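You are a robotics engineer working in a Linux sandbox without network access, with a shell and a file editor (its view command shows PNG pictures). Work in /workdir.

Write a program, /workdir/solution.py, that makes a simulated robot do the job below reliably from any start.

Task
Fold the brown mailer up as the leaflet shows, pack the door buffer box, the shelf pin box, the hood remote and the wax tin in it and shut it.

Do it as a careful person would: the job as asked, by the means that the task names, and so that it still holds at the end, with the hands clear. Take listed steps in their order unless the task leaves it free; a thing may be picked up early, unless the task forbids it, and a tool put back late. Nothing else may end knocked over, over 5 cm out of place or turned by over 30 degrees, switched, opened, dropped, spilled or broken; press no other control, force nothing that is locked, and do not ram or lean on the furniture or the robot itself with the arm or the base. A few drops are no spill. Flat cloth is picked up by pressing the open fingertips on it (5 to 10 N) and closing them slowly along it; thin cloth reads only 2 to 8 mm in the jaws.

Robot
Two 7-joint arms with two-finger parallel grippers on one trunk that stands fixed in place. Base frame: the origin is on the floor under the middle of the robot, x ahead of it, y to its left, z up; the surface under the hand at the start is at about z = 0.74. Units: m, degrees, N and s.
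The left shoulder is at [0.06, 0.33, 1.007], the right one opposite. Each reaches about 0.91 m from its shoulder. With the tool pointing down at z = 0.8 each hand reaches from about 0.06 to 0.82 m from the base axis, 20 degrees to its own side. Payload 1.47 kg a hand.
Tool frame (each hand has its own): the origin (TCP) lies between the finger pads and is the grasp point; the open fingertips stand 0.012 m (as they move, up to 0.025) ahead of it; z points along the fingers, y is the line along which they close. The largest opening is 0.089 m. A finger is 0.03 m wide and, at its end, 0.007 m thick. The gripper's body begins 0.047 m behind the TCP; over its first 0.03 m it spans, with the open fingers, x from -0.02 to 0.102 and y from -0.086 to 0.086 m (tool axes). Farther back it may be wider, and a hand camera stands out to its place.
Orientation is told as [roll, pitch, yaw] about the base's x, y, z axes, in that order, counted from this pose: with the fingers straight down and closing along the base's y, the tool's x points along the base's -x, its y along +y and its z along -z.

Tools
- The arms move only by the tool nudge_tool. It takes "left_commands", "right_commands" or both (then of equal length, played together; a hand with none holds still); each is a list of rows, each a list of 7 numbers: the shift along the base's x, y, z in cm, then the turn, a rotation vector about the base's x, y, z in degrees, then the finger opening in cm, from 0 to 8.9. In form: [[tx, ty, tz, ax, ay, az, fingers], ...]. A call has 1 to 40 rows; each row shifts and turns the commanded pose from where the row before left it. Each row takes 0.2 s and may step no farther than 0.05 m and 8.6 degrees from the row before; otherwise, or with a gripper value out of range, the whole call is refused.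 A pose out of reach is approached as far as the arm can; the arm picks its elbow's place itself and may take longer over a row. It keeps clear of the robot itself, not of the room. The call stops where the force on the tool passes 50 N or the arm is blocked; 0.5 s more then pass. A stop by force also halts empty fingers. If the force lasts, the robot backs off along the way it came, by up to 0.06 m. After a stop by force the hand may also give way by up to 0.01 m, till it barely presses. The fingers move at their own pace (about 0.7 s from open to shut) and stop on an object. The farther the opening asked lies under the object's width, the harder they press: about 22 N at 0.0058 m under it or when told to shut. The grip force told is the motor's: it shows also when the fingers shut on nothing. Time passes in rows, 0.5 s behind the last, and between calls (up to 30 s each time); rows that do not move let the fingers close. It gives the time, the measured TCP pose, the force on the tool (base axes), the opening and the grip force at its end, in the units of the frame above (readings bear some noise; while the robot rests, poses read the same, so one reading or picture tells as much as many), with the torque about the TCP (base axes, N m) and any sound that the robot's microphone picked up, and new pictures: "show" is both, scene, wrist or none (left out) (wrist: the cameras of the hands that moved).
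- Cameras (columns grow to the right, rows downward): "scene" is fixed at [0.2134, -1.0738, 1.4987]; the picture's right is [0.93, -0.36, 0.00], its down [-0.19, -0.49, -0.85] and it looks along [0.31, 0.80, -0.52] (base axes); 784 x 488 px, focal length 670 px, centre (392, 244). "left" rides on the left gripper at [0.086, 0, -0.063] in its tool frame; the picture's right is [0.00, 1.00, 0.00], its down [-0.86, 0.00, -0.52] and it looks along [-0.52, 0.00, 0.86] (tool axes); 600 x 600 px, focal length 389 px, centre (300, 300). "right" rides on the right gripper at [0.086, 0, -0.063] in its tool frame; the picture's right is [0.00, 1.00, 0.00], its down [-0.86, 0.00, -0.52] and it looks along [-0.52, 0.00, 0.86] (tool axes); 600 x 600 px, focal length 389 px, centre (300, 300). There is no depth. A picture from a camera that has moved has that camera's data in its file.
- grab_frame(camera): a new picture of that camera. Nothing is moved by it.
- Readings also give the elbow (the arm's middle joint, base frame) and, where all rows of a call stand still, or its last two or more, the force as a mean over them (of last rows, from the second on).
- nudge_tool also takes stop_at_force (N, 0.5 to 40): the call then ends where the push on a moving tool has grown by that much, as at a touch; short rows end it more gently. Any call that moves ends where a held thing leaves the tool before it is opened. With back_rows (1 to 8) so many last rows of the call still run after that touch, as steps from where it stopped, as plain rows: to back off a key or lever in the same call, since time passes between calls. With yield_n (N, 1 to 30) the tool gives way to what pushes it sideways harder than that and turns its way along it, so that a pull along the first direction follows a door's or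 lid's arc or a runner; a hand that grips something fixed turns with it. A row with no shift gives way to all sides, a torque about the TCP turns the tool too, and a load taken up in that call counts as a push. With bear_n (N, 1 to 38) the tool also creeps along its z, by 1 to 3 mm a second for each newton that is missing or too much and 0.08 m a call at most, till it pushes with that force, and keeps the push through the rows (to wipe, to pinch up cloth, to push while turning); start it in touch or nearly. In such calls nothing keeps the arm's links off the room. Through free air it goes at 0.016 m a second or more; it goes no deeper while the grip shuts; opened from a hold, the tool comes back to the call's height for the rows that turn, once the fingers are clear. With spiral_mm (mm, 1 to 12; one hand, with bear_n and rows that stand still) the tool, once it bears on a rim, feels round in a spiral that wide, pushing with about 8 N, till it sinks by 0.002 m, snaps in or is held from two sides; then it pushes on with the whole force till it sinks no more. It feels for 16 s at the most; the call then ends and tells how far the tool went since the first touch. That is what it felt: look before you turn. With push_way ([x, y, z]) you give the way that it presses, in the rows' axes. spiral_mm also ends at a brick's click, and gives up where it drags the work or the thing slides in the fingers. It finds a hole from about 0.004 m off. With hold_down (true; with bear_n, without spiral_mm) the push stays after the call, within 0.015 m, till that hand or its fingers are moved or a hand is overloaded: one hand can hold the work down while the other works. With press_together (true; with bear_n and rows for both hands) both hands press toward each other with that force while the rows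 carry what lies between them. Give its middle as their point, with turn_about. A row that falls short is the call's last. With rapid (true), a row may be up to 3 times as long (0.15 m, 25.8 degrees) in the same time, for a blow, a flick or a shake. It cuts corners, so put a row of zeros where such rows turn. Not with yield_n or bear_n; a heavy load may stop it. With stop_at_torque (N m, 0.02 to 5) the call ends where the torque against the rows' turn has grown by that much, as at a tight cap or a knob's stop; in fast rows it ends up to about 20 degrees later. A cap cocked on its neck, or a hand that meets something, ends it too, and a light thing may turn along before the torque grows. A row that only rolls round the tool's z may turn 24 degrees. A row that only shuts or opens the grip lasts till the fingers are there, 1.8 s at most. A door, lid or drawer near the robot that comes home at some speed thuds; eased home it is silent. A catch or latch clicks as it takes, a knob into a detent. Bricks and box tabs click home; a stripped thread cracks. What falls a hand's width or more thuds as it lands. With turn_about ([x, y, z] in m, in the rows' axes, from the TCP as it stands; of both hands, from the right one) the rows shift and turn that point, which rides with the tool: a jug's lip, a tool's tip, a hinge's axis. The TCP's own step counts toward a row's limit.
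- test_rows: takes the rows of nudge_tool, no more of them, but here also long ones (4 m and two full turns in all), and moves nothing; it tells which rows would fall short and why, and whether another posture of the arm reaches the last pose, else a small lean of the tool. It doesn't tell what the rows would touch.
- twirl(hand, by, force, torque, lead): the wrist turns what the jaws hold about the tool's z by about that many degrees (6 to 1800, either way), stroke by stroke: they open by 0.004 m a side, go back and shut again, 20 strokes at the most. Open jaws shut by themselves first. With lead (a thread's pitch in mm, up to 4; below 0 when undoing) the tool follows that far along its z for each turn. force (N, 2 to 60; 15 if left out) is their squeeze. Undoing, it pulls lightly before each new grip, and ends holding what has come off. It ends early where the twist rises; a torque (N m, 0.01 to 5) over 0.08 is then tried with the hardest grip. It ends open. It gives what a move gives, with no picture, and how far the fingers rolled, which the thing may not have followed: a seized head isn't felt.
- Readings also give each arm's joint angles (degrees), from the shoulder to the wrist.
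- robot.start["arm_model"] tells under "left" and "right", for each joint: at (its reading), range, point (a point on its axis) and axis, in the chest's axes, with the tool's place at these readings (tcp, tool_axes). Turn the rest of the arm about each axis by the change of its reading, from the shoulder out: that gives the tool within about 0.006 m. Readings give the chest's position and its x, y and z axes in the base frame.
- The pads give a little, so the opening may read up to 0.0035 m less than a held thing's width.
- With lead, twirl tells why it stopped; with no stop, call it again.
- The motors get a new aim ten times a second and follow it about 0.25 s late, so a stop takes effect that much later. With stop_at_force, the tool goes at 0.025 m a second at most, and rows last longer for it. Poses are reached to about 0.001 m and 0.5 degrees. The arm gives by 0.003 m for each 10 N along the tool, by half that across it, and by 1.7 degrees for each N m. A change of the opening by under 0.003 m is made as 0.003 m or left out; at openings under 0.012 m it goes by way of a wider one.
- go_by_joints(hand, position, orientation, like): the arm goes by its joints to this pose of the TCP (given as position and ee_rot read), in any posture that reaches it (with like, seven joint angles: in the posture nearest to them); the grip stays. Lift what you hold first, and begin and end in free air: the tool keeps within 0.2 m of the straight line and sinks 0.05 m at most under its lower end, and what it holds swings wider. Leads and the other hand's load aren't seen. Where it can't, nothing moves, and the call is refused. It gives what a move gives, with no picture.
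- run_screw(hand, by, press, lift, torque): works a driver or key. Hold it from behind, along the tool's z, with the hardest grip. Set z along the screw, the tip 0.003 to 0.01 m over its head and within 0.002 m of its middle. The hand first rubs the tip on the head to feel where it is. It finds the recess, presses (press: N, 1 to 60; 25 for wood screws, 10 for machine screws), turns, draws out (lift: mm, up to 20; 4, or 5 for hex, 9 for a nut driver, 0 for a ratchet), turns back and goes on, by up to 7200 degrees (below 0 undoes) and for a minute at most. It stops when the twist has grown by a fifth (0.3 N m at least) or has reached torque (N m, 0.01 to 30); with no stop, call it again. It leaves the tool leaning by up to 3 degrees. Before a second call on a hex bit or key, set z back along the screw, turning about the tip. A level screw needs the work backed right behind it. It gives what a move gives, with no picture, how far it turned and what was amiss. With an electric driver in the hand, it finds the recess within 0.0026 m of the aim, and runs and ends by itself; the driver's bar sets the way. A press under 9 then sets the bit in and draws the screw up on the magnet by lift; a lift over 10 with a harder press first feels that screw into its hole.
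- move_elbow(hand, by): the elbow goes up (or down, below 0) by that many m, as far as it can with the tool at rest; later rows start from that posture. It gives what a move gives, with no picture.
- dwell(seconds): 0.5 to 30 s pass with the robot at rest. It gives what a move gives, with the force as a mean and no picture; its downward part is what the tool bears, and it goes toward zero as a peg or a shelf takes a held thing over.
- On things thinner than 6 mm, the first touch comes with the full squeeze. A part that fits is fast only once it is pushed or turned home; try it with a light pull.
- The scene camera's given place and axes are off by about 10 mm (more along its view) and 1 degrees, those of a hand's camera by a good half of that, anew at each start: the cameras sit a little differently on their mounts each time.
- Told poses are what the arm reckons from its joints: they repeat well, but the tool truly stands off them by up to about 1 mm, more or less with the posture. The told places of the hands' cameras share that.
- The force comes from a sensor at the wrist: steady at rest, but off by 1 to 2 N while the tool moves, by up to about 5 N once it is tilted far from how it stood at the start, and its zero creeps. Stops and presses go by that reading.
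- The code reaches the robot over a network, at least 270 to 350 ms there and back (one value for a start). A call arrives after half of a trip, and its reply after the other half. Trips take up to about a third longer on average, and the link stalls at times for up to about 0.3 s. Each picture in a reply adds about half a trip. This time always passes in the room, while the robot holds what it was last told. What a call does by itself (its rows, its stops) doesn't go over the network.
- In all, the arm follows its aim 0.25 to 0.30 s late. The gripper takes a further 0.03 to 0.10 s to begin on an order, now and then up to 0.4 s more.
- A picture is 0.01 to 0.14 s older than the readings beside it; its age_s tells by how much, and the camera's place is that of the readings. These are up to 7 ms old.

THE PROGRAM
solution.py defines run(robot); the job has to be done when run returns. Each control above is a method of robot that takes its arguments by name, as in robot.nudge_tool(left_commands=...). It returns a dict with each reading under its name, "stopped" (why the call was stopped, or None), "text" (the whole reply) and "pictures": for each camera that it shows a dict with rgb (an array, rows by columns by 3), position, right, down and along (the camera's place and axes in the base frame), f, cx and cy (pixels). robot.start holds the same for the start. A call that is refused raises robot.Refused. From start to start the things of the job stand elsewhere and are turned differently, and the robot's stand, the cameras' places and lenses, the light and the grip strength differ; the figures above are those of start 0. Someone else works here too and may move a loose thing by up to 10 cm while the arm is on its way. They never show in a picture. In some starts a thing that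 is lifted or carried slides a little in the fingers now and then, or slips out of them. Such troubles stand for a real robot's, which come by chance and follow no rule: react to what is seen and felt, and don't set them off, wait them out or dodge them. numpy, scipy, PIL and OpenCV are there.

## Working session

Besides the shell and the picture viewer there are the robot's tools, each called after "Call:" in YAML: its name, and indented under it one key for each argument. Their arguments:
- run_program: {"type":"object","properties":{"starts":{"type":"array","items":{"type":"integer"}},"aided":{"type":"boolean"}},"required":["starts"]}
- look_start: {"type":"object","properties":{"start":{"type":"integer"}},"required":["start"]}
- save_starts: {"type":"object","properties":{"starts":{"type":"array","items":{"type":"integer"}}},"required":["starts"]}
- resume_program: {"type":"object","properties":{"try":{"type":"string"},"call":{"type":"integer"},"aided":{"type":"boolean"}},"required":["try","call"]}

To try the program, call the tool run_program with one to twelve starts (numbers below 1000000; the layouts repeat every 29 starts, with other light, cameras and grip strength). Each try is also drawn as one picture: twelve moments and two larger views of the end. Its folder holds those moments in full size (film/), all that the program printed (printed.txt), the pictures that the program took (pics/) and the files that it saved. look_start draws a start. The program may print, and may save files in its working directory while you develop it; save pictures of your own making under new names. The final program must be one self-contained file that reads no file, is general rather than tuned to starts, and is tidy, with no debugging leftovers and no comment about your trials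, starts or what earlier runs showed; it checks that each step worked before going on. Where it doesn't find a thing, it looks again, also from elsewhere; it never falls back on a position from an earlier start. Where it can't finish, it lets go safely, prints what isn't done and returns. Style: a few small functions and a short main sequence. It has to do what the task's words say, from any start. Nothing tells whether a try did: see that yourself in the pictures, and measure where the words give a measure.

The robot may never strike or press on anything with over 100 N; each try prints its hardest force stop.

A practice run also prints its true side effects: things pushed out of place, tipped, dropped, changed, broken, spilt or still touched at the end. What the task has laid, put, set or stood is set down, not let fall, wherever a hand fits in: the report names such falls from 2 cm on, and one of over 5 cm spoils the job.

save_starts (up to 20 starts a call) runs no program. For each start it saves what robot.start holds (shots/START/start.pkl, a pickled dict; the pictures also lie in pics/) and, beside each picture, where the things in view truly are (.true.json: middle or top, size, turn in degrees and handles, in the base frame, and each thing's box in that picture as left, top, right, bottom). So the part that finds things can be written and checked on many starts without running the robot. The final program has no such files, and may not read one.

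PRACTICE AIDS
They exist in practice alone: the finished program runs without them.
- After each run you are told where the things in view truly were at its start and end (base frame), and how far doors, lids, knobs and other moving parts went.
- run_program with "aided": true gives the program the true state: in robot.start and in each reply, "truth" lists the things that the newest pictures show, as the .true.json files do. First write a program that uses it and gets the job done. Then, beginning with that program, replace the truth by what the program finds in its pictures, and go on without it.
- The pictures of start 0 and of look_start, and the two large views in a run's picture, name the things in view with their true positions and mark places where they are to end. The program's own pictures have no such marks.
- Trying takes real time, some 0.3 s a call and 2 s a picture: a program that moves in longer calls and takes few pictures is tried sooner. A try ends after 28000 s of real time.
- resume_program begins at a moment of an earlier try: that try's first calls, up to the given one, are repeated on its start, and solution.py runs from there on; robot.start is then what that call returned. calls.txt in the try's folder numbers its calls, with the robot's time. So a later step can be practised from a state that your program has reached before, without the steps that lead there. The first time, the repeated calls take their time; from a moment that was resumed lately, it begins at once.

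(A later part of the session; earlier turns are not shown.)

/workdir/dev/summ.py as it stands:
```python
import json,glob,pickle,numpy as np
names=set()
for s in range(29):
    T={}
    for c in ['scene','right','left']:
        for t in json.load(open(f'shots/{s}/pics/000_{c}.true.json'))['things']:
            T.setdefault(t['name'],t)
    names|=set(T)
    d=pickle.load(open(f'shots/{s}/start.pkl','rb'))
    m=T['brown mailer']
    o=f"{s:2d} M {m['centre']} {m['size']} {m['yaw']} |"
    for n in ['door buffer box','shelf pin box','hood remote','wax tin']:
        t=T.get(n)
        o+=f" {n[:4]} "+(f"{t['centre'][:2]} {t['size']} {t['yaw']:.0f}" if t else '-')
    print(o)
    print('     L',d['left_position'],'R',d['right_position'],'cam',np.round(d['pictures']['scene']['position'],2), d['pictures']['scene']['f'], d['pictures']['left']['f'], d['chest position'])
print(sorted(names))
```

View /workdir/dev/v.png

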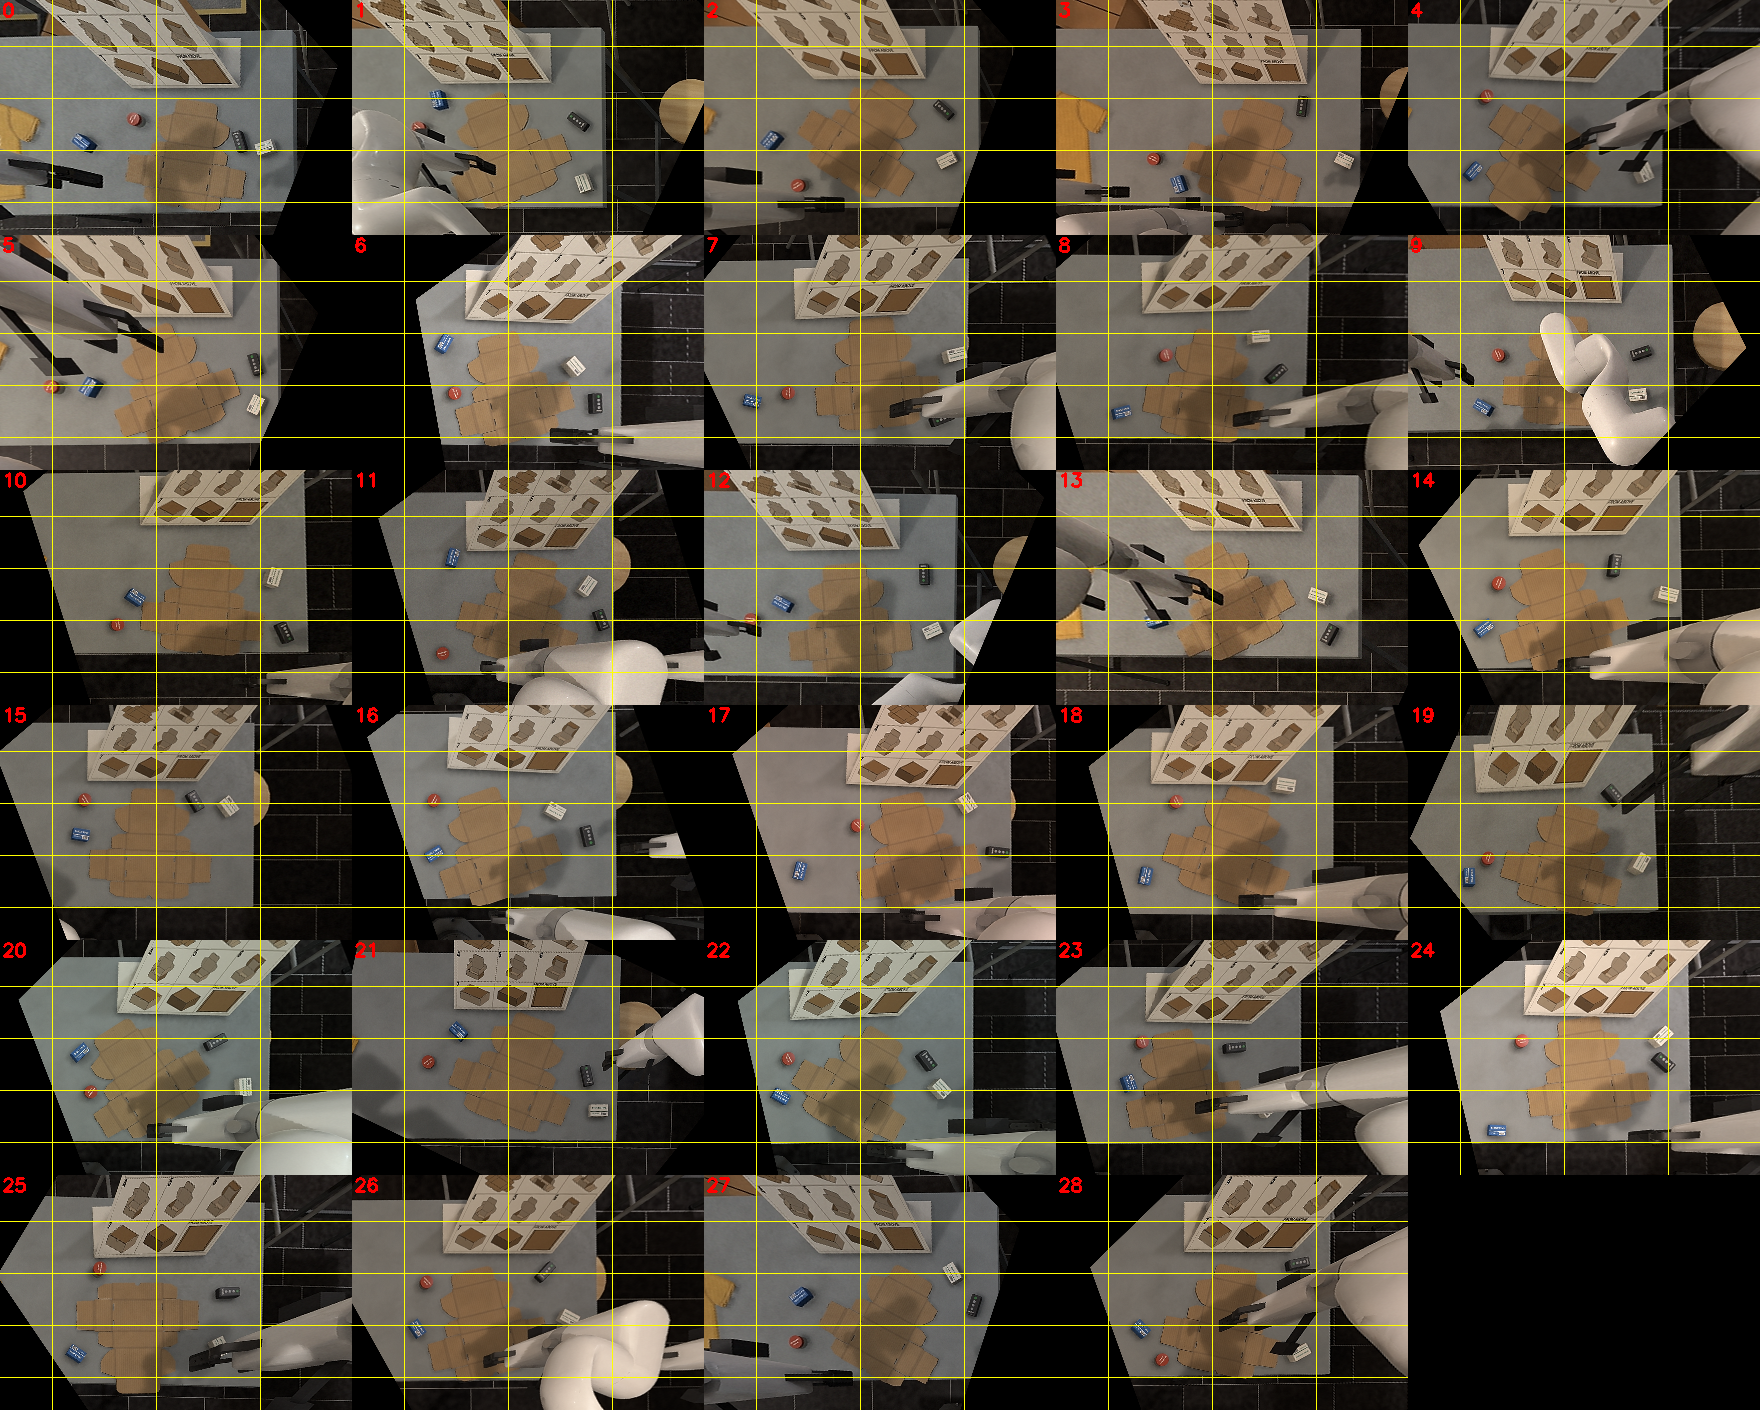

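```bash
cd /workdir; ls; cat dev/lib.py; cat dev/e2.py; cat dev/e3.py; cat dev/mk.sh
```

```text
dev
pics
runs
shots
solution.py
start0
import numpy as np, cv2, json, pickle
from scipy.spatial.transform import Rotation as Rot
np.set_printoptions(precision=4, suppress=True, linewidth=200)
R0 = np.diag([-1.0, 1.0, -1.0])
def rot(axis, deg):
    a = np.asarray({'x':(1,0,0),'y':(0,1,0),'z':(0,0,1)}[axis] if isinstance(axis,str) else axis, float)
    return Rot.from_rotvec(a/np.linalg.norm(a)*np.radians(deg)).as_matrix()
def ee(r): return Rot.from_euler('xyz', r, degrees=True).as_matrix() @ R0
def rpy(R): return Rot.from_matrix(R @ R0).as_euler('xyz', degrees=True).tolist()
def rv(R): return np.degrees(Rot.from_matrix(R).as_rotvec())
class Bot:
    def __init__(s, robot):
        s.r = robot; s.last = robot.start; s.cmd = {}
        for h in ('left','right'):
            s.cmd[h] = [*s.meas(h), min(s.last[h+'_width'],0.089)]
    def meas(s, h): return np.array(s.last[h+'_position']), ee(s.last[h+'_ee_rot'])
    def force(s,h): return np.array(s.last[h+'_contact_force'])
    def sync(s, h): s.cmd[h][:2] = s.meas(h)
    def dense(s, h, way, step, turn):
        p,R,w = s.cmd[h]; out=[]
        for q,Q,v in way:
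            q = p if q is None else np.asarray(q,float); Q = R if Q is None else Q; v = w if v is None else v
            r = rv(Q@R.T); n = max(1,int(np.ceil(max(np.linalg.norm(q-p)/step, np.linalg.norm(r)/turn)-1e-6)))
            for i in range(1,n+1):
                out.append((p+(q-p)*i/n, Rot.from_rotvec(np.radians(r)*i/n).as_matrix()@R, v))
            p,R,w=q,Q,v
        return out
    def go(s, left=None, right=None, step=0.04, turn=8.0, **kw):
        D = {h:s.dense(h,w,step,turn) for h,w in (('left',left),('right',right)) if w}
        n = max(map(len,D.values()))
        for h in D: D[h] += [D[h][-1]]*(n-len(D[h]))
        show = kw.pop('show',None)
        for i in range(0,n,40):
            args={}
            for h in D:
                rows=[]; p,R,w = s.cmd[h]
                for q,Q,v in D[h][i:i+40]:
                    rows.append([*((q-p)*100).tolist(), *rv(Q@R.T).tolist(), float(np.clip(v*100,0,8.9))]); p,R,w=q,Q,v
                s.cmd[h]=[p,R,w]; args[h+'_commands']=rows
            if show and i+40>=n: args['show']=show
            s.last = s.r.nudge_tool(**args, **kw)
            s.extra()
            for h in D:
                p,R=s.meas(h); e=np.linalg.norm(p-s.cmd[h][0]); a=np.linalg.norm(rv(R@s.cmd[h][1].T))
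                if (e>0.012 or a>3) and not s.last['stopped'] and 'bear_n' not in kw: print('OFF',h,round(e,4),round(a,1)); s.sync(h)
            if s.last['stopped'] or 'bear_n' in kw or 'yield_n' in kw:
                for h in D: s.sync(h)
            if s.last['stopped']:
                break
        return s.last
    def extra(s):
        for l in s.last['text'].split('\n'):
            if not l.startswith(('t:','left_','right_','chest','pictures')) and 'joints allow' not in l: print('  >',l[:60] if 'changed by as much' in l else l[:300])
    def jump(s,h,p,R,like=None):
        kw={} if like is None else dict(like=list(map(float,like)))
        s.last=s.r.go_by_joints(hand=h,position=list(map(float,p)),orientation=rpy(R),**kw); s.extra(); s.sync(h)
        print('  J',h,s.last[h+'_joint angles'])
    def ang(s,cam='scene',tag=''):
        s.pic(cam); a=angles(s.truth); m=things(s.truth).get('brown mailer')
        print(tag,'ANG',{''.join(w[0] for w in k.split())+k.split()[-1][1:3]:v for k,v in a.items()}, m and (m['centre'],m['yaw'],m['tilt'])); return a
    def mv(s,h,p=None,R=None,w=None,**kw): return s.go(**{h:[(p,R,w)]},**kw)
    def st(s,tag=''):
        L=s.last
        print(tag,'t',L['t'],*[f"| {h[0]} p{L[h+'_position']} r{L[h+'_ee_rot']} F{L[h+'_contact_force']} w{L[h+'_width']}" for h in ('left','right')])
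    def pic(s,cam):
        r=s.r.grab_frame(camera=cam); s.truth=r.get('truth'); return r['pictures'][cam]
def things(tr):
    tr = tr['things'] if isinstance(tr,dict) else tr
    return {t['name'].replace('brown mailer ',''):t for t in tr}
def angles(tr):
    return {n:t['now'] for n,t in things(tr).items() if 'now' in t}
def lookat(cam_pos, target, up_hint):
    """tool pose so that the hand camera at cam_pos looks at target; picture's down ~ -up_hint"""
    al=np.asarray(target,float)-cam_pos; al/=np.linalg.norm(al)
    dn=-np.asarray(up_hint,float); dn-=al*(dn@al); dn/=np.linalg.norm(dn); rt=np.cross(dn,al)
    C=np.array([[0,1,0],[-0.856,0,-0.517],[-0.517,0,0.856]]).T
    R=np.c_[rt,dn,al]@C.T; U,_,V=np.linalg.svd(R); R=U@V
    return np.asarray(cam_pos)-R@np.array([0.086,0,-0.063]), R

class Frame:
    def __init__(s,c,yaw): s.o=np.array([c[0],c[1],0.74]); s.yaw=yaw; s.R=rot('z',yaw)
    def P(s,u,v,z): return s.o+s.R@np.array([u,v,z])/1000
    def inv(s,p): return s.R.T@(np.asarray(p)-s.o)*1000
    def T(s,yaw=0,ru=0,rv_=0): return s.R@rot('x',ru)@rot('y',rv_)@rot('z',yaw)@R0
def tframe(tr):
    T=things(tr); m=T['brown mailer']; yaw=m['yaw']+90
    if 'left inner wall' in T and 'right inner wall' in T and abs(T['left outer wall']['now'])+abs(T['right outer wall']['now'])<1:
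        d=np.array(T['left inner wall']['centre'])-np.array(T['right inner wall']['centre']); yaw=np.degrees(np.arctan2(d[1],d[0]))-90
    return Frame(m['centre'],yaw)
def tip(p,R,d=0.025): return np.asarray(p)-R[:,2]*d
def run(robot):
    b=Bot(robot); F=tframe(robot.start['truth']); print(F.o,F.yaw)
    RL=F.T(180,-40,10); RR=F.T(90)
    b.go(left=[(None,None,0.0)],right=[([0.42,-0.30,1.0],None,0.06)])
    b.jump('left',tip(F.P(20,0,100),RL),RL); b.jump('right',F.P(-135,-60,120),RR)
    b.go(left=[(tip(F.P(20,-28,15),RL),RL,None)],right=[(F.P(-135,-60,55),RR,None)])
    b.mv('left',tip(F.P(20,-28,-5),RL),stop_at_force=4,step=0.002)
    b.go(left=[(None,None,None)]*8,bear_n=28,hold_down=True,push_way=[0,0,-1]); b.st('hold')
    def trial(R,w,off,v=-30,N=13):
        def loc(t=''): print(t,F.inv(b.meas('right')[0]+R@np.array(off)).round(1),(F.R.T@b.force('right')).round(1),b.last['right_width'],F.inv(b.meas('left')[0]).round(1),(F.R.T@b.force('left')).round(1))
        def at(u,z): return F.P(u,v,z)-R@np.array(off)
        b.mv('right',at(-127,20),R,w); b.go(right=[(None,None,None)]*3)
        b.mv('right',at(-127,6))
        b.mv('right',at(-127,-6),stop_at_force=3,step=0.001); loc('table')
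        z0=F.inv(b.meas('right')[0]+R@np.array(off))[2]-1.5
        for u in np.arange(-115,-90,4):
            b.mv('right',at(u,z0),step=0.001)
            f=F.R.T@b.force('right')
            if f[0]+0.6*f[2]<-N+3: break
        loc(u)
        for a in (6,10,14,18,25,35,45,60):
            r=np.radians(a); L=62
            b.mv('right',at(u+L*(1-np.cos(r)),z0+L*np.sin(r)*0.97),step=0.003); loc(a)
            if np.linalg.norm(b.force('right'))<0.6: return False
            if a>6: print(angles(robot.grab_frame(camera='right')['truth']).get('front wall'))
        return True
    R=F.T(90,0,0); sy=-np.sign((F.R.T@R)[0,1])
    if trial(F.T(90,0,-4),0.06,[0,sy*0.03,0.021]): return
def run(robot):
    b=Bot(robot); F=Frame([0.587,0.003],-3.3)
    def fw(t): print(t,angles(robot.grab_frame(camera='right')['truth']).get('front wall'),(F.R.T@b.force('right')).round(1))
    p=b.cmd['right'][0].copy()
    b.mv('right',p+F.R@[-0.04,0,0.0],step=0.005)
    R=F.T(90,10,-10)
    def at(a):
        r=np.radians(a)
        if a<80: return tip(F.P(-59-62*np.cos(r)-7,-60,max(45*np.sin(r)-8,8)),R)
        return tip(F.P(-59-48*np.cos(r)-8,-60,48*np.sin(r)),R)
    b.mv('right',F.P(-150,-60,80),R,0.0); b.mv('right',at(10)-F.R@[0.01,0,0])
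    for A in (45,75,90,105,120,135):
        b.go(right=[(at(a),R,None) for a in range(15,A+1,5)]); fw(A)
        b.go(right=[(at(a),R,None) for a in range(A,9,-5)]); fw('rel')
#!/bin/bash
cd /workdir; cat dev/lib.py "$@" > solution.py
```

View /workdir/start0/pics/000_scene.png

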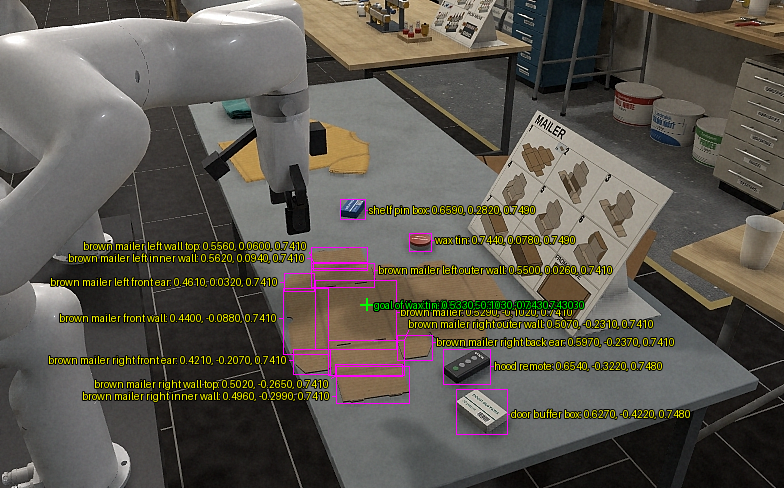

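```bash
cd /workdir; ls dev runs pics; python dev/summ.py; cat shots/0/pics/000_scene.true.json | head -c 5000
```

```text
dev:
all_left.png
all_right.png
all_scene.png
e1.py
e2.py
e3.py
geo.py
leaf.png
lib.py
mk.sh
mont.py
o2.py
ortho.py
summ.py
v.png
v2.png

pics:

runs:
002_start1
004_start0
005_start9
006_start9
007_start9
008_start9
009_start9
010_start9
011_start9
012_start9
013_start9
014_start9
015_start9
016_start9
 0 M [0.529, -0.102, 0.741] [0.196, 0.118, 0.003] -99.0 | door [0.627, -0.422] [0.066, 0.044, 0.017] -73 shel [0.659, 0.282] [0.062, 0.04, 0.018] 52 hood [0.654, -0.322] [0.036, 0.078, 0.016] 106 wax  [0.744, 0.078] [0.048, 0.048, 0.018] 146
     L [0.4443, 0.1303, 1.0314] R [0.3977, -0.2363, 1.0488] cam [ 0.21 -1.07  1.5 ] 670.4 389.2 [0.0001, 0.0002, 1.007]
 1 M [0.539, -0.02, 0.741] [0.196, 0.118, 0.003] -69.0 | door [0.476, -0.307] [0.066, 0.044, 0.017] -161 shel [0.802, 0.246] [0.062, 0.04, 0.018] -167 hood [0.716, -0.285] [0.036, 0.078, 0.016] -38 wax  [0.691, 0.316] [0.048, 0.048, 0.018] -127
     L [0.4443, 0.6742, 1.0217] R [0.4262, -0.1801, 1.0066] cam [ 0.06 -1.19  1.87] 670.4 389.2 [0.0001, 0.0, 1.0071]
 2 M [0.597, -0.004, 0.741] [0.196, 0.118, 0.003] -122.0 | door [0.566, -0.354] [0.066, 0.044, 0.017] -64 shel [0.645, 0.301] [0.062, 0.04, 0.018] -39 hood [0.758, -0.341] [0.036, 0.078, 0.016] 136 wax  [0.475, 0.198] [0.048, 0.048, 0.018] 122
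     L [0.4167, 0.2008, 1.0372] R [0.3963, -0.2392, 1.0673] cam [ 0.39 -0.71  1.46] 532.9 389.2 [-0.0001, -0.0001, 1.0071]
 3 M [0.521, -0.109, 0.741] [0.196, 0.118, 0.003] -108.0 | door [0.571, -0.511] [0.066, 0.044, 0.017] 66 shel [0.473, 0.131] [0.062, 0.04, 0.018] -160 hood [0.781, -0.344] [0.036, 0.078, 0.016] 83 wax  [0.571, 0.227] [0.048, 0.048, 0.018] 65
     L [0.4437, 0.1315, 0.9849] R [0.3809, -0.2635, 1.0815] cam [ 0.45 -0.65  1.63] 464.3 389.2 [-0.0001, -0.0, 1.0071]
 4 M [0.612, 0.052, 0.741] [0.196, 0.118, 0.003] 57.0 | door [0.513, -0.327] [0.066, 0.044, 0.017] -156 shel [0.518, 0.341] [0.062, 0.04, 0.018] -41 hood [0.676, -0.352] [0.036, 0.078, 0.016] 89 wax  [0.8, 0.292] [0.048, 0.048, 0.018] 24
     L [0.4694, 0.2053, 0.9892] R [0.4129, -0.2091, 1.0329] cam [0.12 0.97 1.57] 670.4 389.2 [0.0003, 0.0, 1.0068]
 5 M [0.545, -0.095, 0.741] [0.196, 0.118, 0.003] -70.0 | door [0.531, -0.394] [0.066, 0.044, 0.017] 154 shel [0.601, 0.21] [0.062, 0.04, 0.018] -32 hood [0.683, -0.39] [0.036, 0.078, 0.016] -73 wax  [0.602, 0.342] [0.048, 0.048, 0.018] -28
     L [0.3712, 0.1244, 1.0736] R [0.5885, -0.2955, 1.0108] cam [ 0.36 -0.77  1.35] 606.7 389.2 [-0.0001, -0.0, 1.0071]
 6 M [0.532, -0.042, 0.741] [0.196, 0.118, 0.003] -75.0 | door [0.696, -0.26] [0.066, 0.044, 0.017] -138 shel [0.773, 0.246] [0.062, 0.04, 0.018] 151 hood [0.556, -0.349] [0.036, 0.078, 0.016] -87 wax  [0.585, 0.206] [0.048, 0.048, 0.018] 22
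     L [0.4475, 0.1181, 1.0083] R [0.5728, -0.2804, 1.0034] cam [0.47 0.65 1.36] 641.8 389.2 [0.0001, -0.0, 1.007]
 7 M [0.573, -0.035, 0.741] [0.196, 0.118, 0.003] -84.0 | door [0.721, -0.308] [0.066, 0.044, 0.017] 104 shel [0.549, 0.44] [0.062, 0.04, 0.018] -102 hood [0.485, -0.267] [0.036, 0.078, 0.016] 22 wax  [0.578, 0.306] [0.048, 0.048, 0.018] 178
     L [0.4394, 0.1443, 1.0437] R [0.4344, -0.1601, 1.0496] cam [0.3  0.67 1.53] 539.6 389.2 [0.0001, -0.0001, 1.007]
 8 M [0.51, 0.035, 0.741] [0.196, 0.118, 0.003] -99.0 | door [0.775, -0.165] [0.066, 0.044, 0.017] 95 shel [0.487, 0.358] [0.062, 0.04, 0.018] -75 hood [0.636, -0.237] [0.036, 0.078, 0.016] 44 wax  [0.701, 0.195] [0.048, 0.048, 0.018] -161
     L [0.3923, 0.2459, 1.0696] R [0.4637, -0.2064, 0.9954] cam [0.27 1.   1.65] 670.4 389.2 [-0.0001, -0.0001, 1.007]
 9 M [0.575, 0.005, 0.741] [0.196, 0.118, 0.003] -93.0 | door [0.558, -0.285] [0.066, 0.044, 0.017] -85 shel [0.52, 0.307] [0.062, 0.04, 0.018] -121 hood [0.719, -0.296] [0.036, 0.078, 0.016] -163 wax  [0.716, 0.243] [0.048, 0.048, 0.018] 23
     L [0.4896, 0.2128, 0.9982] R [0.4577, -0.2163, 0.9752] cam [ 0.01 -0.52  1.88] 670.4 389.2 [-0.0001, 0.0, 1.0071]
10 M [0.609, -0.166, 0.741] [0.196, 0.118, 0.003] -96.0 | door [0.773, -0.427] [0.066, 0.044, 0.017] 162 shel [0.7, 0.092] [0.062, 0.04, 0.018] 55 hood [0.563, -0.466] [0.036, 0.078, 0.016] 114 wax  [0.597, 0.164] [0.048, 0.048, 0.018] -174
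     L [0.3907, 0.03, 1.0814] R [0.4472, -0.3281, 1.0286] cam [0.4  0.78 1.7 ] 670.4 389.2 [0.0001, -0.0, 1.0069]
11 M [0.558, -0.044, 0.741] [0.196, 0.118, 0.003] -106.0 | door [0.725, -0.304] [0.066, 0.044, 0.017] 145 shel [0.835, 0.205] [0.062, 0.04, 0.018] -15 hood [0.597, -0.361] [0.036, 0.078, 0.016] -70 wax  [0.473, 0.245] [0.048, 0.048, 0.018] -75
     L [0.4249, 0.1839, 1.0721] R [0.4291, -0.1743, 1.0625] cam [0.43 0.48 1.61] 586.3 389.2 [-0.0001, -0.0001, 1.0071]
12 M [0.524, 0.02, 0.741] [0.196, 0.118, 0.003] -84.0 | door [0.565, -0.295] [0.066, 0.044, 0.017] 115 shel [0.659, 0.27] [0.062, 0.04, 0.018] 62 hood [0.778, -0.258] [0.036, 0.078, 0.016] 92 wax  [0.596, 0.382] [0.048, 0.048, 0.018] -95
     L [0.4958, 0.1994, 0.9723] R [0.4509, -0.6667, 1.0217] cam [ 0.22 -0.83  2.01] 670.4 389.2 [-0.0001, -0.0, 1.007]
13 M [0.584, -0.103, 0.741] [0.196, 0.118, 0.003] -63.0 | door [0.666, -0.428] [0.066, 0.044, 0.017] -109 shel [0.567, 0.192] [0.062, 0.04, 0.018] -73 hood [0.521, -0.466] [0.036, 0.078, 0.016] -118 wax  [0.717, 0.163] [0.048, 0.048, 0.018] 145
     L [0.495, 0.078, 0.9914] R [0.4769, -0.3566, 1.0584] cam [ 0.02 -1.35  1.85] 670.4 389.2 [-0.0002, -0.0001, 1.007]
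14 M [0.575, 0.01, 0.741] [0.196, 0.118, 0.003] -73.0 | door [0.695, -0.349] [0.066, 0.044, 0.017] 75 shel [0.582, 0.305] [0.062, 0.04, 0.018] -54 hood [0.804, -0.167] [0.036, 0.078, 0.016] 81 wax  [0.742, 0.252] [0.048, 0.048, 0.018] 157
     L [0.4075, 0.2197, 1.0557] R [0.436, -0.1557, 1.0181] cam [0.35 0.6  1.47] 593.6 389.2 [-0.0003, 0.0001, 1.0069]
15 M [0.544, 0.028, 0.741] [0.196, 0.118, 0.003] -92.0 | door [0.768, -0.259] [0.066, 0.044, 0.017] 37 shel [0.66, 0.297] [0.062, 0.04, 0.018] -99 hood [0.787, -0.135] [0.036, 0.078, 0.016] 121 wax  [0.789, 0.283] [0.048, 0.048, 0.018] -147
     L [0.3368, 0.619, 1.0115] R [0.4576, -0.6596, 0.976] cam [0.34 0.7  1.75] 670.4 389.2 [0.0, -0.0001, 1.0072]
16 M [0.562, 0.023, 0.741] [0.196, 0.118, 0.003] -72.0 | door [0.764, -0.176] [0.066, 0.044, 0.017] 61 shel [0.61, 0.279] [0.062, 0.04, 0.018] -60 hood [0.669, -0.3] [0.036, 0.078, 0.016] 103 wax  [0.808, 0.278] [0.048, 0.048, 0.018] -30
     L [0.436, 0.1569, 1.0502] R [0.5947, -0.2439, 0.9783] cam [0.52 0.48 1.6 ] 589.8 389.2 [-0.0001, 0.0001, 1.007]
17 M [0.547, -0.216, 0.741] [0.196, 0.118, 0.003] -76.0 | door [0.802, -0.386] [0.066, 0.044, 0.017] 34 shel [0.544, 0.235] [0.062, 0.04, 0.018] 167 hood [0.62, -0.505] [0.036, 0.078, 0.016] 174 wax  [0.713, 0.024] [0.048, 0.048, 0.018] 47
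     L [0.3897, 0.0368, 1.0638] R [0.3801, -0.2642, 1.0805] cam [0.41 0.47 1.59] 559.7 389.2 [-0.0, 0.0, 1.0068]
18 M [0.571, -0.023, 0.741] [0.196, 0.118, 0.003] -108.0 | door [0.865, -0.226] [0.066, 0.044, 0.017] -99 shel [0.531, 0.276] [0.062, 0.04, 0.018] 168 hood [0.458, -0.359] [0.036, 0.078, 0.016] -60 wax  [0.804, 0.167] [0.048, 0.048, 0.018] -153
     L [0.4356, 0.1551, 1.0464] R [0.4223, -0.1897, 1.0102] cam [0.43 0.63 1.48] 629.2 389.2 [0.0001, 0.0001, 1.007]
19 M [0.516, 0.009, 0.741] [0.196, 0.118, 0.003] -106.0 | door [0.564, -0.283] [0.066, 0.044, 0.017] -31 shel [0.519, 0.371] [0.062, 0.04, 0.018] -179 hood [0.833, -0.191] [0.036, 0.078, 0.016] -49 wax  [0.588, 0.299] [0.048, 0.048, 0.018] 160
     L [0.4221, 0.1896, 1.0687] R [0.4378, -0.1513, 1.0672] cam [0.09 0.65 1.34] 646.0 389.2 [-0.0001, 0.0, 1.0069]
20 M [0.572, 0.03, 0.741] [0.196, 0.118, 0.003] -57.0 | door [0.594, -0.308] [0.066, 0.044, 0.017] 4 shel [0.724, 0.306] [0.062, 0.04, 0.018] -48 hood [0.764, -0.203] [0.036, 0.078, 0.016] -152 wax  [0.575, 0.267] [0.048, 0.048, 0.018] 145
     L [0.4182, 0.1993, 1.0452] R [0.4143, -0.2066, 1.079] cam [0.41 0.57 1.49] 577.1 389.2 [0.0, 0.0001, 1.007]
21 M [0.571, -0.006, 0.741] [0.196, 0.118, 0.003] -109.0 | door [0.501, -0.342] [0.066, 0.044, 0.017] -89 shel [0.791, 0.192] [0.062, 0.04, 0.018] -134 hood [0.632, -0.295] [0.036, 0.078, 0.016] -77 wax  [0.674, 0.306] [0.048, 0.048, 0.018] -53
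     L [0.45, 0.668, 0.9903] R [0.5728, -0.2852, 1.0016] cam [0.24 0.2  1.83] 670.4 389.2 [-0.0002, -0.0001, 1.007]
22 M [0.552, 0.024, 0.741] [0.196, 0.118, 0.003] -120.0 | door [0.594, -0.321] [0.066, 0.044, 0.017] -137 shel [0.571, 0.294] [0.062, 0.04, 0.018] 60 hood [0.703, -0.27] [0.036, 0.078, 0.016] 128 wax  [0.712, 0.267] [0.048, 0.048, 0.018] -151
     L [0.4094, 0.2167, 1.0612] R [0.4506, -0.2214, 0.9879] cam [0.45 0.65 1.42] 613.8 389.2 [0.0001, 0.0001, 1.007]
23 M [0.543, 0.103, 0.741] [0.196, 0.118, 0.003] -79.0 | door [0.524, -0.201] [0.066, 0.044, 0.017] -140 shel [0.624, 0.334] [0.062, 0.04, 0.018] 20 hood [0.763, -0.087] [0.036, 0.078, 0.016] -176 wax  [0.784, 0.283] [0.048, 0.048, 0.018] -162
     L [0.4636, 0.32, 1.0265] R [0.4533, -0.0951, 1.0236] cam [0.34 0.96 1.54] 670.4 389.2 [-0.0, 0.0, 1.007]
24 M [0.568, -0.081, 0.741] [0.196, 0.118, 0.003] -83.0 | door [0.777, -0.347] [0.066, 0.044, 0.017] 133 shel [0.437, 0.276] [0.062, 0.04, 0.018] -94 hood [0.681, -0.356] [0.036, 0.078, 0.016] -42 wax  [0.772, 0.178] [0.048, 0.048, 0.018] -81
     L [0.3787, 0.0989, 1.0767] R [0.4357, -0.2625, 1.0582] cam [0.36 0.65 1.49] 595.6 389.2 [-0.0002, 0.0001, 1.007]
25 M [0.648, 0.06, 0.741] [0.196, 0.118, 0.003] 92.0 | door [0.532, -0.242] [0.066, 0.044, 0.017] -153 shel [0.495, 0.293] [0.062, 0.04, 0.018] 57 hood [0.737, -0.273] [0.036, 0.078, 0.016] -176 wax  [0.809, 0.214] [0.048, 0.048, 0.018] 173
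     L [0.3631, 0.147, 1.0824] R [0.4185, -0.1961, 1.0212] cam [0.24 0.6  1.45] 602.9 389.2 [-0.0001, 0.0001, 1.0073]
26 M [0.53, 0.056, 0.741] [0.196, 0.118, 0.003] -77.0 | door [0.623, -0.245] [0.066, 0.044, 0.017] -118 shel [0.587, 0.337] [0.062, 0.04, 0.018] -146 hood [0.802, -0.159] [0.036, 0.078, 0.016] -133 wax  [0.763, 0.301] [0.048, 0.048, 0.018] -136
     L [0.3923, 0.2452, 1.0533] R [0.3801, -0.0935, 1.0797] cam [0.24 0.82 1.74] 670.4 389.2 [0.0001, -0.0001, 1.007]
27 M [0.533, -0.064, 0.741] [0.196, 0.118, 0.003] -119.0 | door [0.783, -0.355] [0.066, 0.044, 0.017] -150 shel [0.704, 0.214] [0.062, 0.04, 0.018] 128 hood [0.664, -0.431] [0.036, 0.078, 0.016] -109 wax  [0.536, 0.231] [0.048, 0.048, 0.018] -60
     L [0.4477, 0.1161, 0.9891] R [0.3875, -0.2538, 1.0818] cam [ 0.37 -0.74  1.48] 543.6 389.2 [0.0, -0.0, 1.0068]
28 M [0.518, -0.038, 0.741] [0.196, 0.118, 0.003] -103.0 | door [0.471, -0.33] [0.066, 0.044, 0.017] 119 shel [0.569, 0.278] [0.062, 0.04, 0.018] -135 hood [0.811, -0.327] [0.036, 0.078, 0.016] 10 wax  [0.449, 0.2] [0.048, 0.048, 0.018] 142
     L [0.4832, 0.1351, 0.972] R [0.5895, -0.2464, 0.9918] cam [0.27 0.68 1.45] 650.2 389.2 [0.0, 0.0001, 1.0069]
['brown mailer', 'brown mailer back wall', 'brown mailer front wall', 'brown mailer inside', 'brown mailer left back ear', 'brown mailer left front ear', 'brown mailer left inner wall', 'brown mailer left lid wing', 'brown mailer left outer wall', 'brown mailer left wall top', 'brown mailer lid', 'brown mailer right back ear', 'brown mailer right front ear', 'brown mailer right inner wall', 'brown mailer right lid wing', 'brown mailer right outer wall', 'brown mailer right wall top', 'brown mailer tuck flap', 'door buffer box', 'hood remote', 'shelf pin box', 'wax tin', 'yellow t-shirt']
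{"time_s": 0.0, "things": [{"name": "brown mailer", "centre": [0.529, -0.102, 0.741], "size": [0.196, 0.118, 0.003], "yaw": -99.0, "tilt": 0, "foot_top_z": [0.74, 0.743], "box": [315, 280, 396, 349]}, {"name": "door buffer box", "centre": [0.627, -0.422, 0.748], "size": [0.066, 0.044, 0.017], "yaw": -73.0, "tilt": 0, "foot_top_z": [0.74, 0.757], "box": [456, 389, 507, 434]}, {"name": "brown mailer inside", "top": [0.533, -0.103, 0.743], "size": [0.152, 0.091], "yaw": -99.0}, {"name": "shelf pin box", "centre": [0.659, 0.282, 0.749], "size": [0.062, 0.04, 0.018], "yaw": 52.0, "tilt": 0, "foot_top_z": [0.74, 0.758], "box": [340, 199, 365, 219]}, {"name": "hood remote", "centre": [0.654, -0.322, 0.748], "size": [0.036, 0.078, 0.016], "yaw": 106.0, "tilt": 0, "foot_top_z": [0.74, 0.756], "box": [443, 349, 490, 384]}, {"name": "wax tin", "centre": [0.744, 0.078, 0.749], "size": [0.048, 0.048, 0.018], "yaw": 146.0, "tilt": 0, "foot_top_z": [0.74, 0.758], "box": [409, 233, 431, 251]}, {"name": "brown mailer left front ear", "centre": [0.461, 0.032, 0.741], "handles": [[0.468, 0.052, 0.741]], "moves": "turns", "axis": [0.99, -0.16, 0.0], "pivot": [0.454, 0.006, 0.741], "now": -0.0, "shut_open": [90.0, 0.0], "box": [284, 273, 314, 291]}, {"name": "brown mailer right front ear", "centre": [0.421, -0.207, 0.741], "handles": [[0.421, -0.228, 0.741]], "moves": "turns", "axis": [-0.99, 0.16, 0.0], "pivot": [0.423, -0.181, 0.741], "now": -0.0, "shut_open": [90.0, 0.0], "box": [293, 349, 330, 374]}, {"name": "brown mailer left inner wall", "centre": [0.562, 0.094, 0.741], "handles": [[0.565, 0.117, 0.741]], "moves": "turns", "axis": [0.99, -0.16, 0.0], "pivot": [0.556, 0.063, 0.741], "now": 0.0, "shut_open": [90.0, 0.0], "box": [311, 247, 367, 268]}, {"name": "brown mailer left wall top",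 "centre": [0.556, 0.06, 0.741], "moves": "turns", "axis": [0.99, -0.16, 0.0], "pivot": [0.555, 0.057, 0.741], "now": 0.0, "shut_open": [90.0, 0.0], "box": [313, 262, 367, 270]}, {"name": "brown mailer left outer wall", "centre": [0.55, 0.026, 0.741], "moves": "turns", "axis": [0.99, -0.16, 0.0], "pivot": [0.545, -0.005, 0.741], "now": -0.0, "shut_open": [90.0, 0.0], "box": [311, 263, 374, 287]}, {"name": "brown mailer right wall top", "centre": [0.502, -0.265, 0.741], "moves": "turns", "axis": [-0.99, 0.16, 0.0], "pivot": [0.502, -0.261, 0.741], "now": 0.0, "shut_open": [90.0, 0.0], "box": [335, 364, 402, 376]}, {"name": "brown mailer right outer wall", "centre": [0.507, -0.231, 0.741], "moves": "turns", "axis": [-0.99, 0.16, 0.0], "pivot": [0.513, -0.199, 0.741], "now": -0.0, "shut_open": [90.0, 0.0], "box": [328, 340, 404, 375]}, {"name": "brown mailer right inner wall", "centre": [0.496, -0.299, 0.741], "handles": [[0.492, -0.322, 0.741]], "moves": "turns", "axis": [-0.99, 0.16, 0.0], "pivot": [0.501, -0.268, 0.741], "now": 0.0, "shut_open": [90.0, 0.0], "box": [336, 366, 409, 403]}, {"name": "brown mailer front wall", "centre": [0.44, -0.088, 0.741], "moves": "turns", "axis": [0.16, 0.99, 0.0], "pivot": [0.471, -0.093, 0.741], "now": 0.0, "shut_open": [90.0, 0.0], "box": [283, 288, 328, 354]}, {"name": "brown mailer right back ear", "centre": [0.597, -0.237, 0.741], "handles": [[0.59, -0.256, 0.741]], "moves": "turns", "axis": [-0.99, 0.16, 0.0], "pivot": [0.603, -0.211, 0.741], "now": 0.0, "shut_open": [90.0, 0.0], "box": [397, 335, 432, 360]}]}
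```

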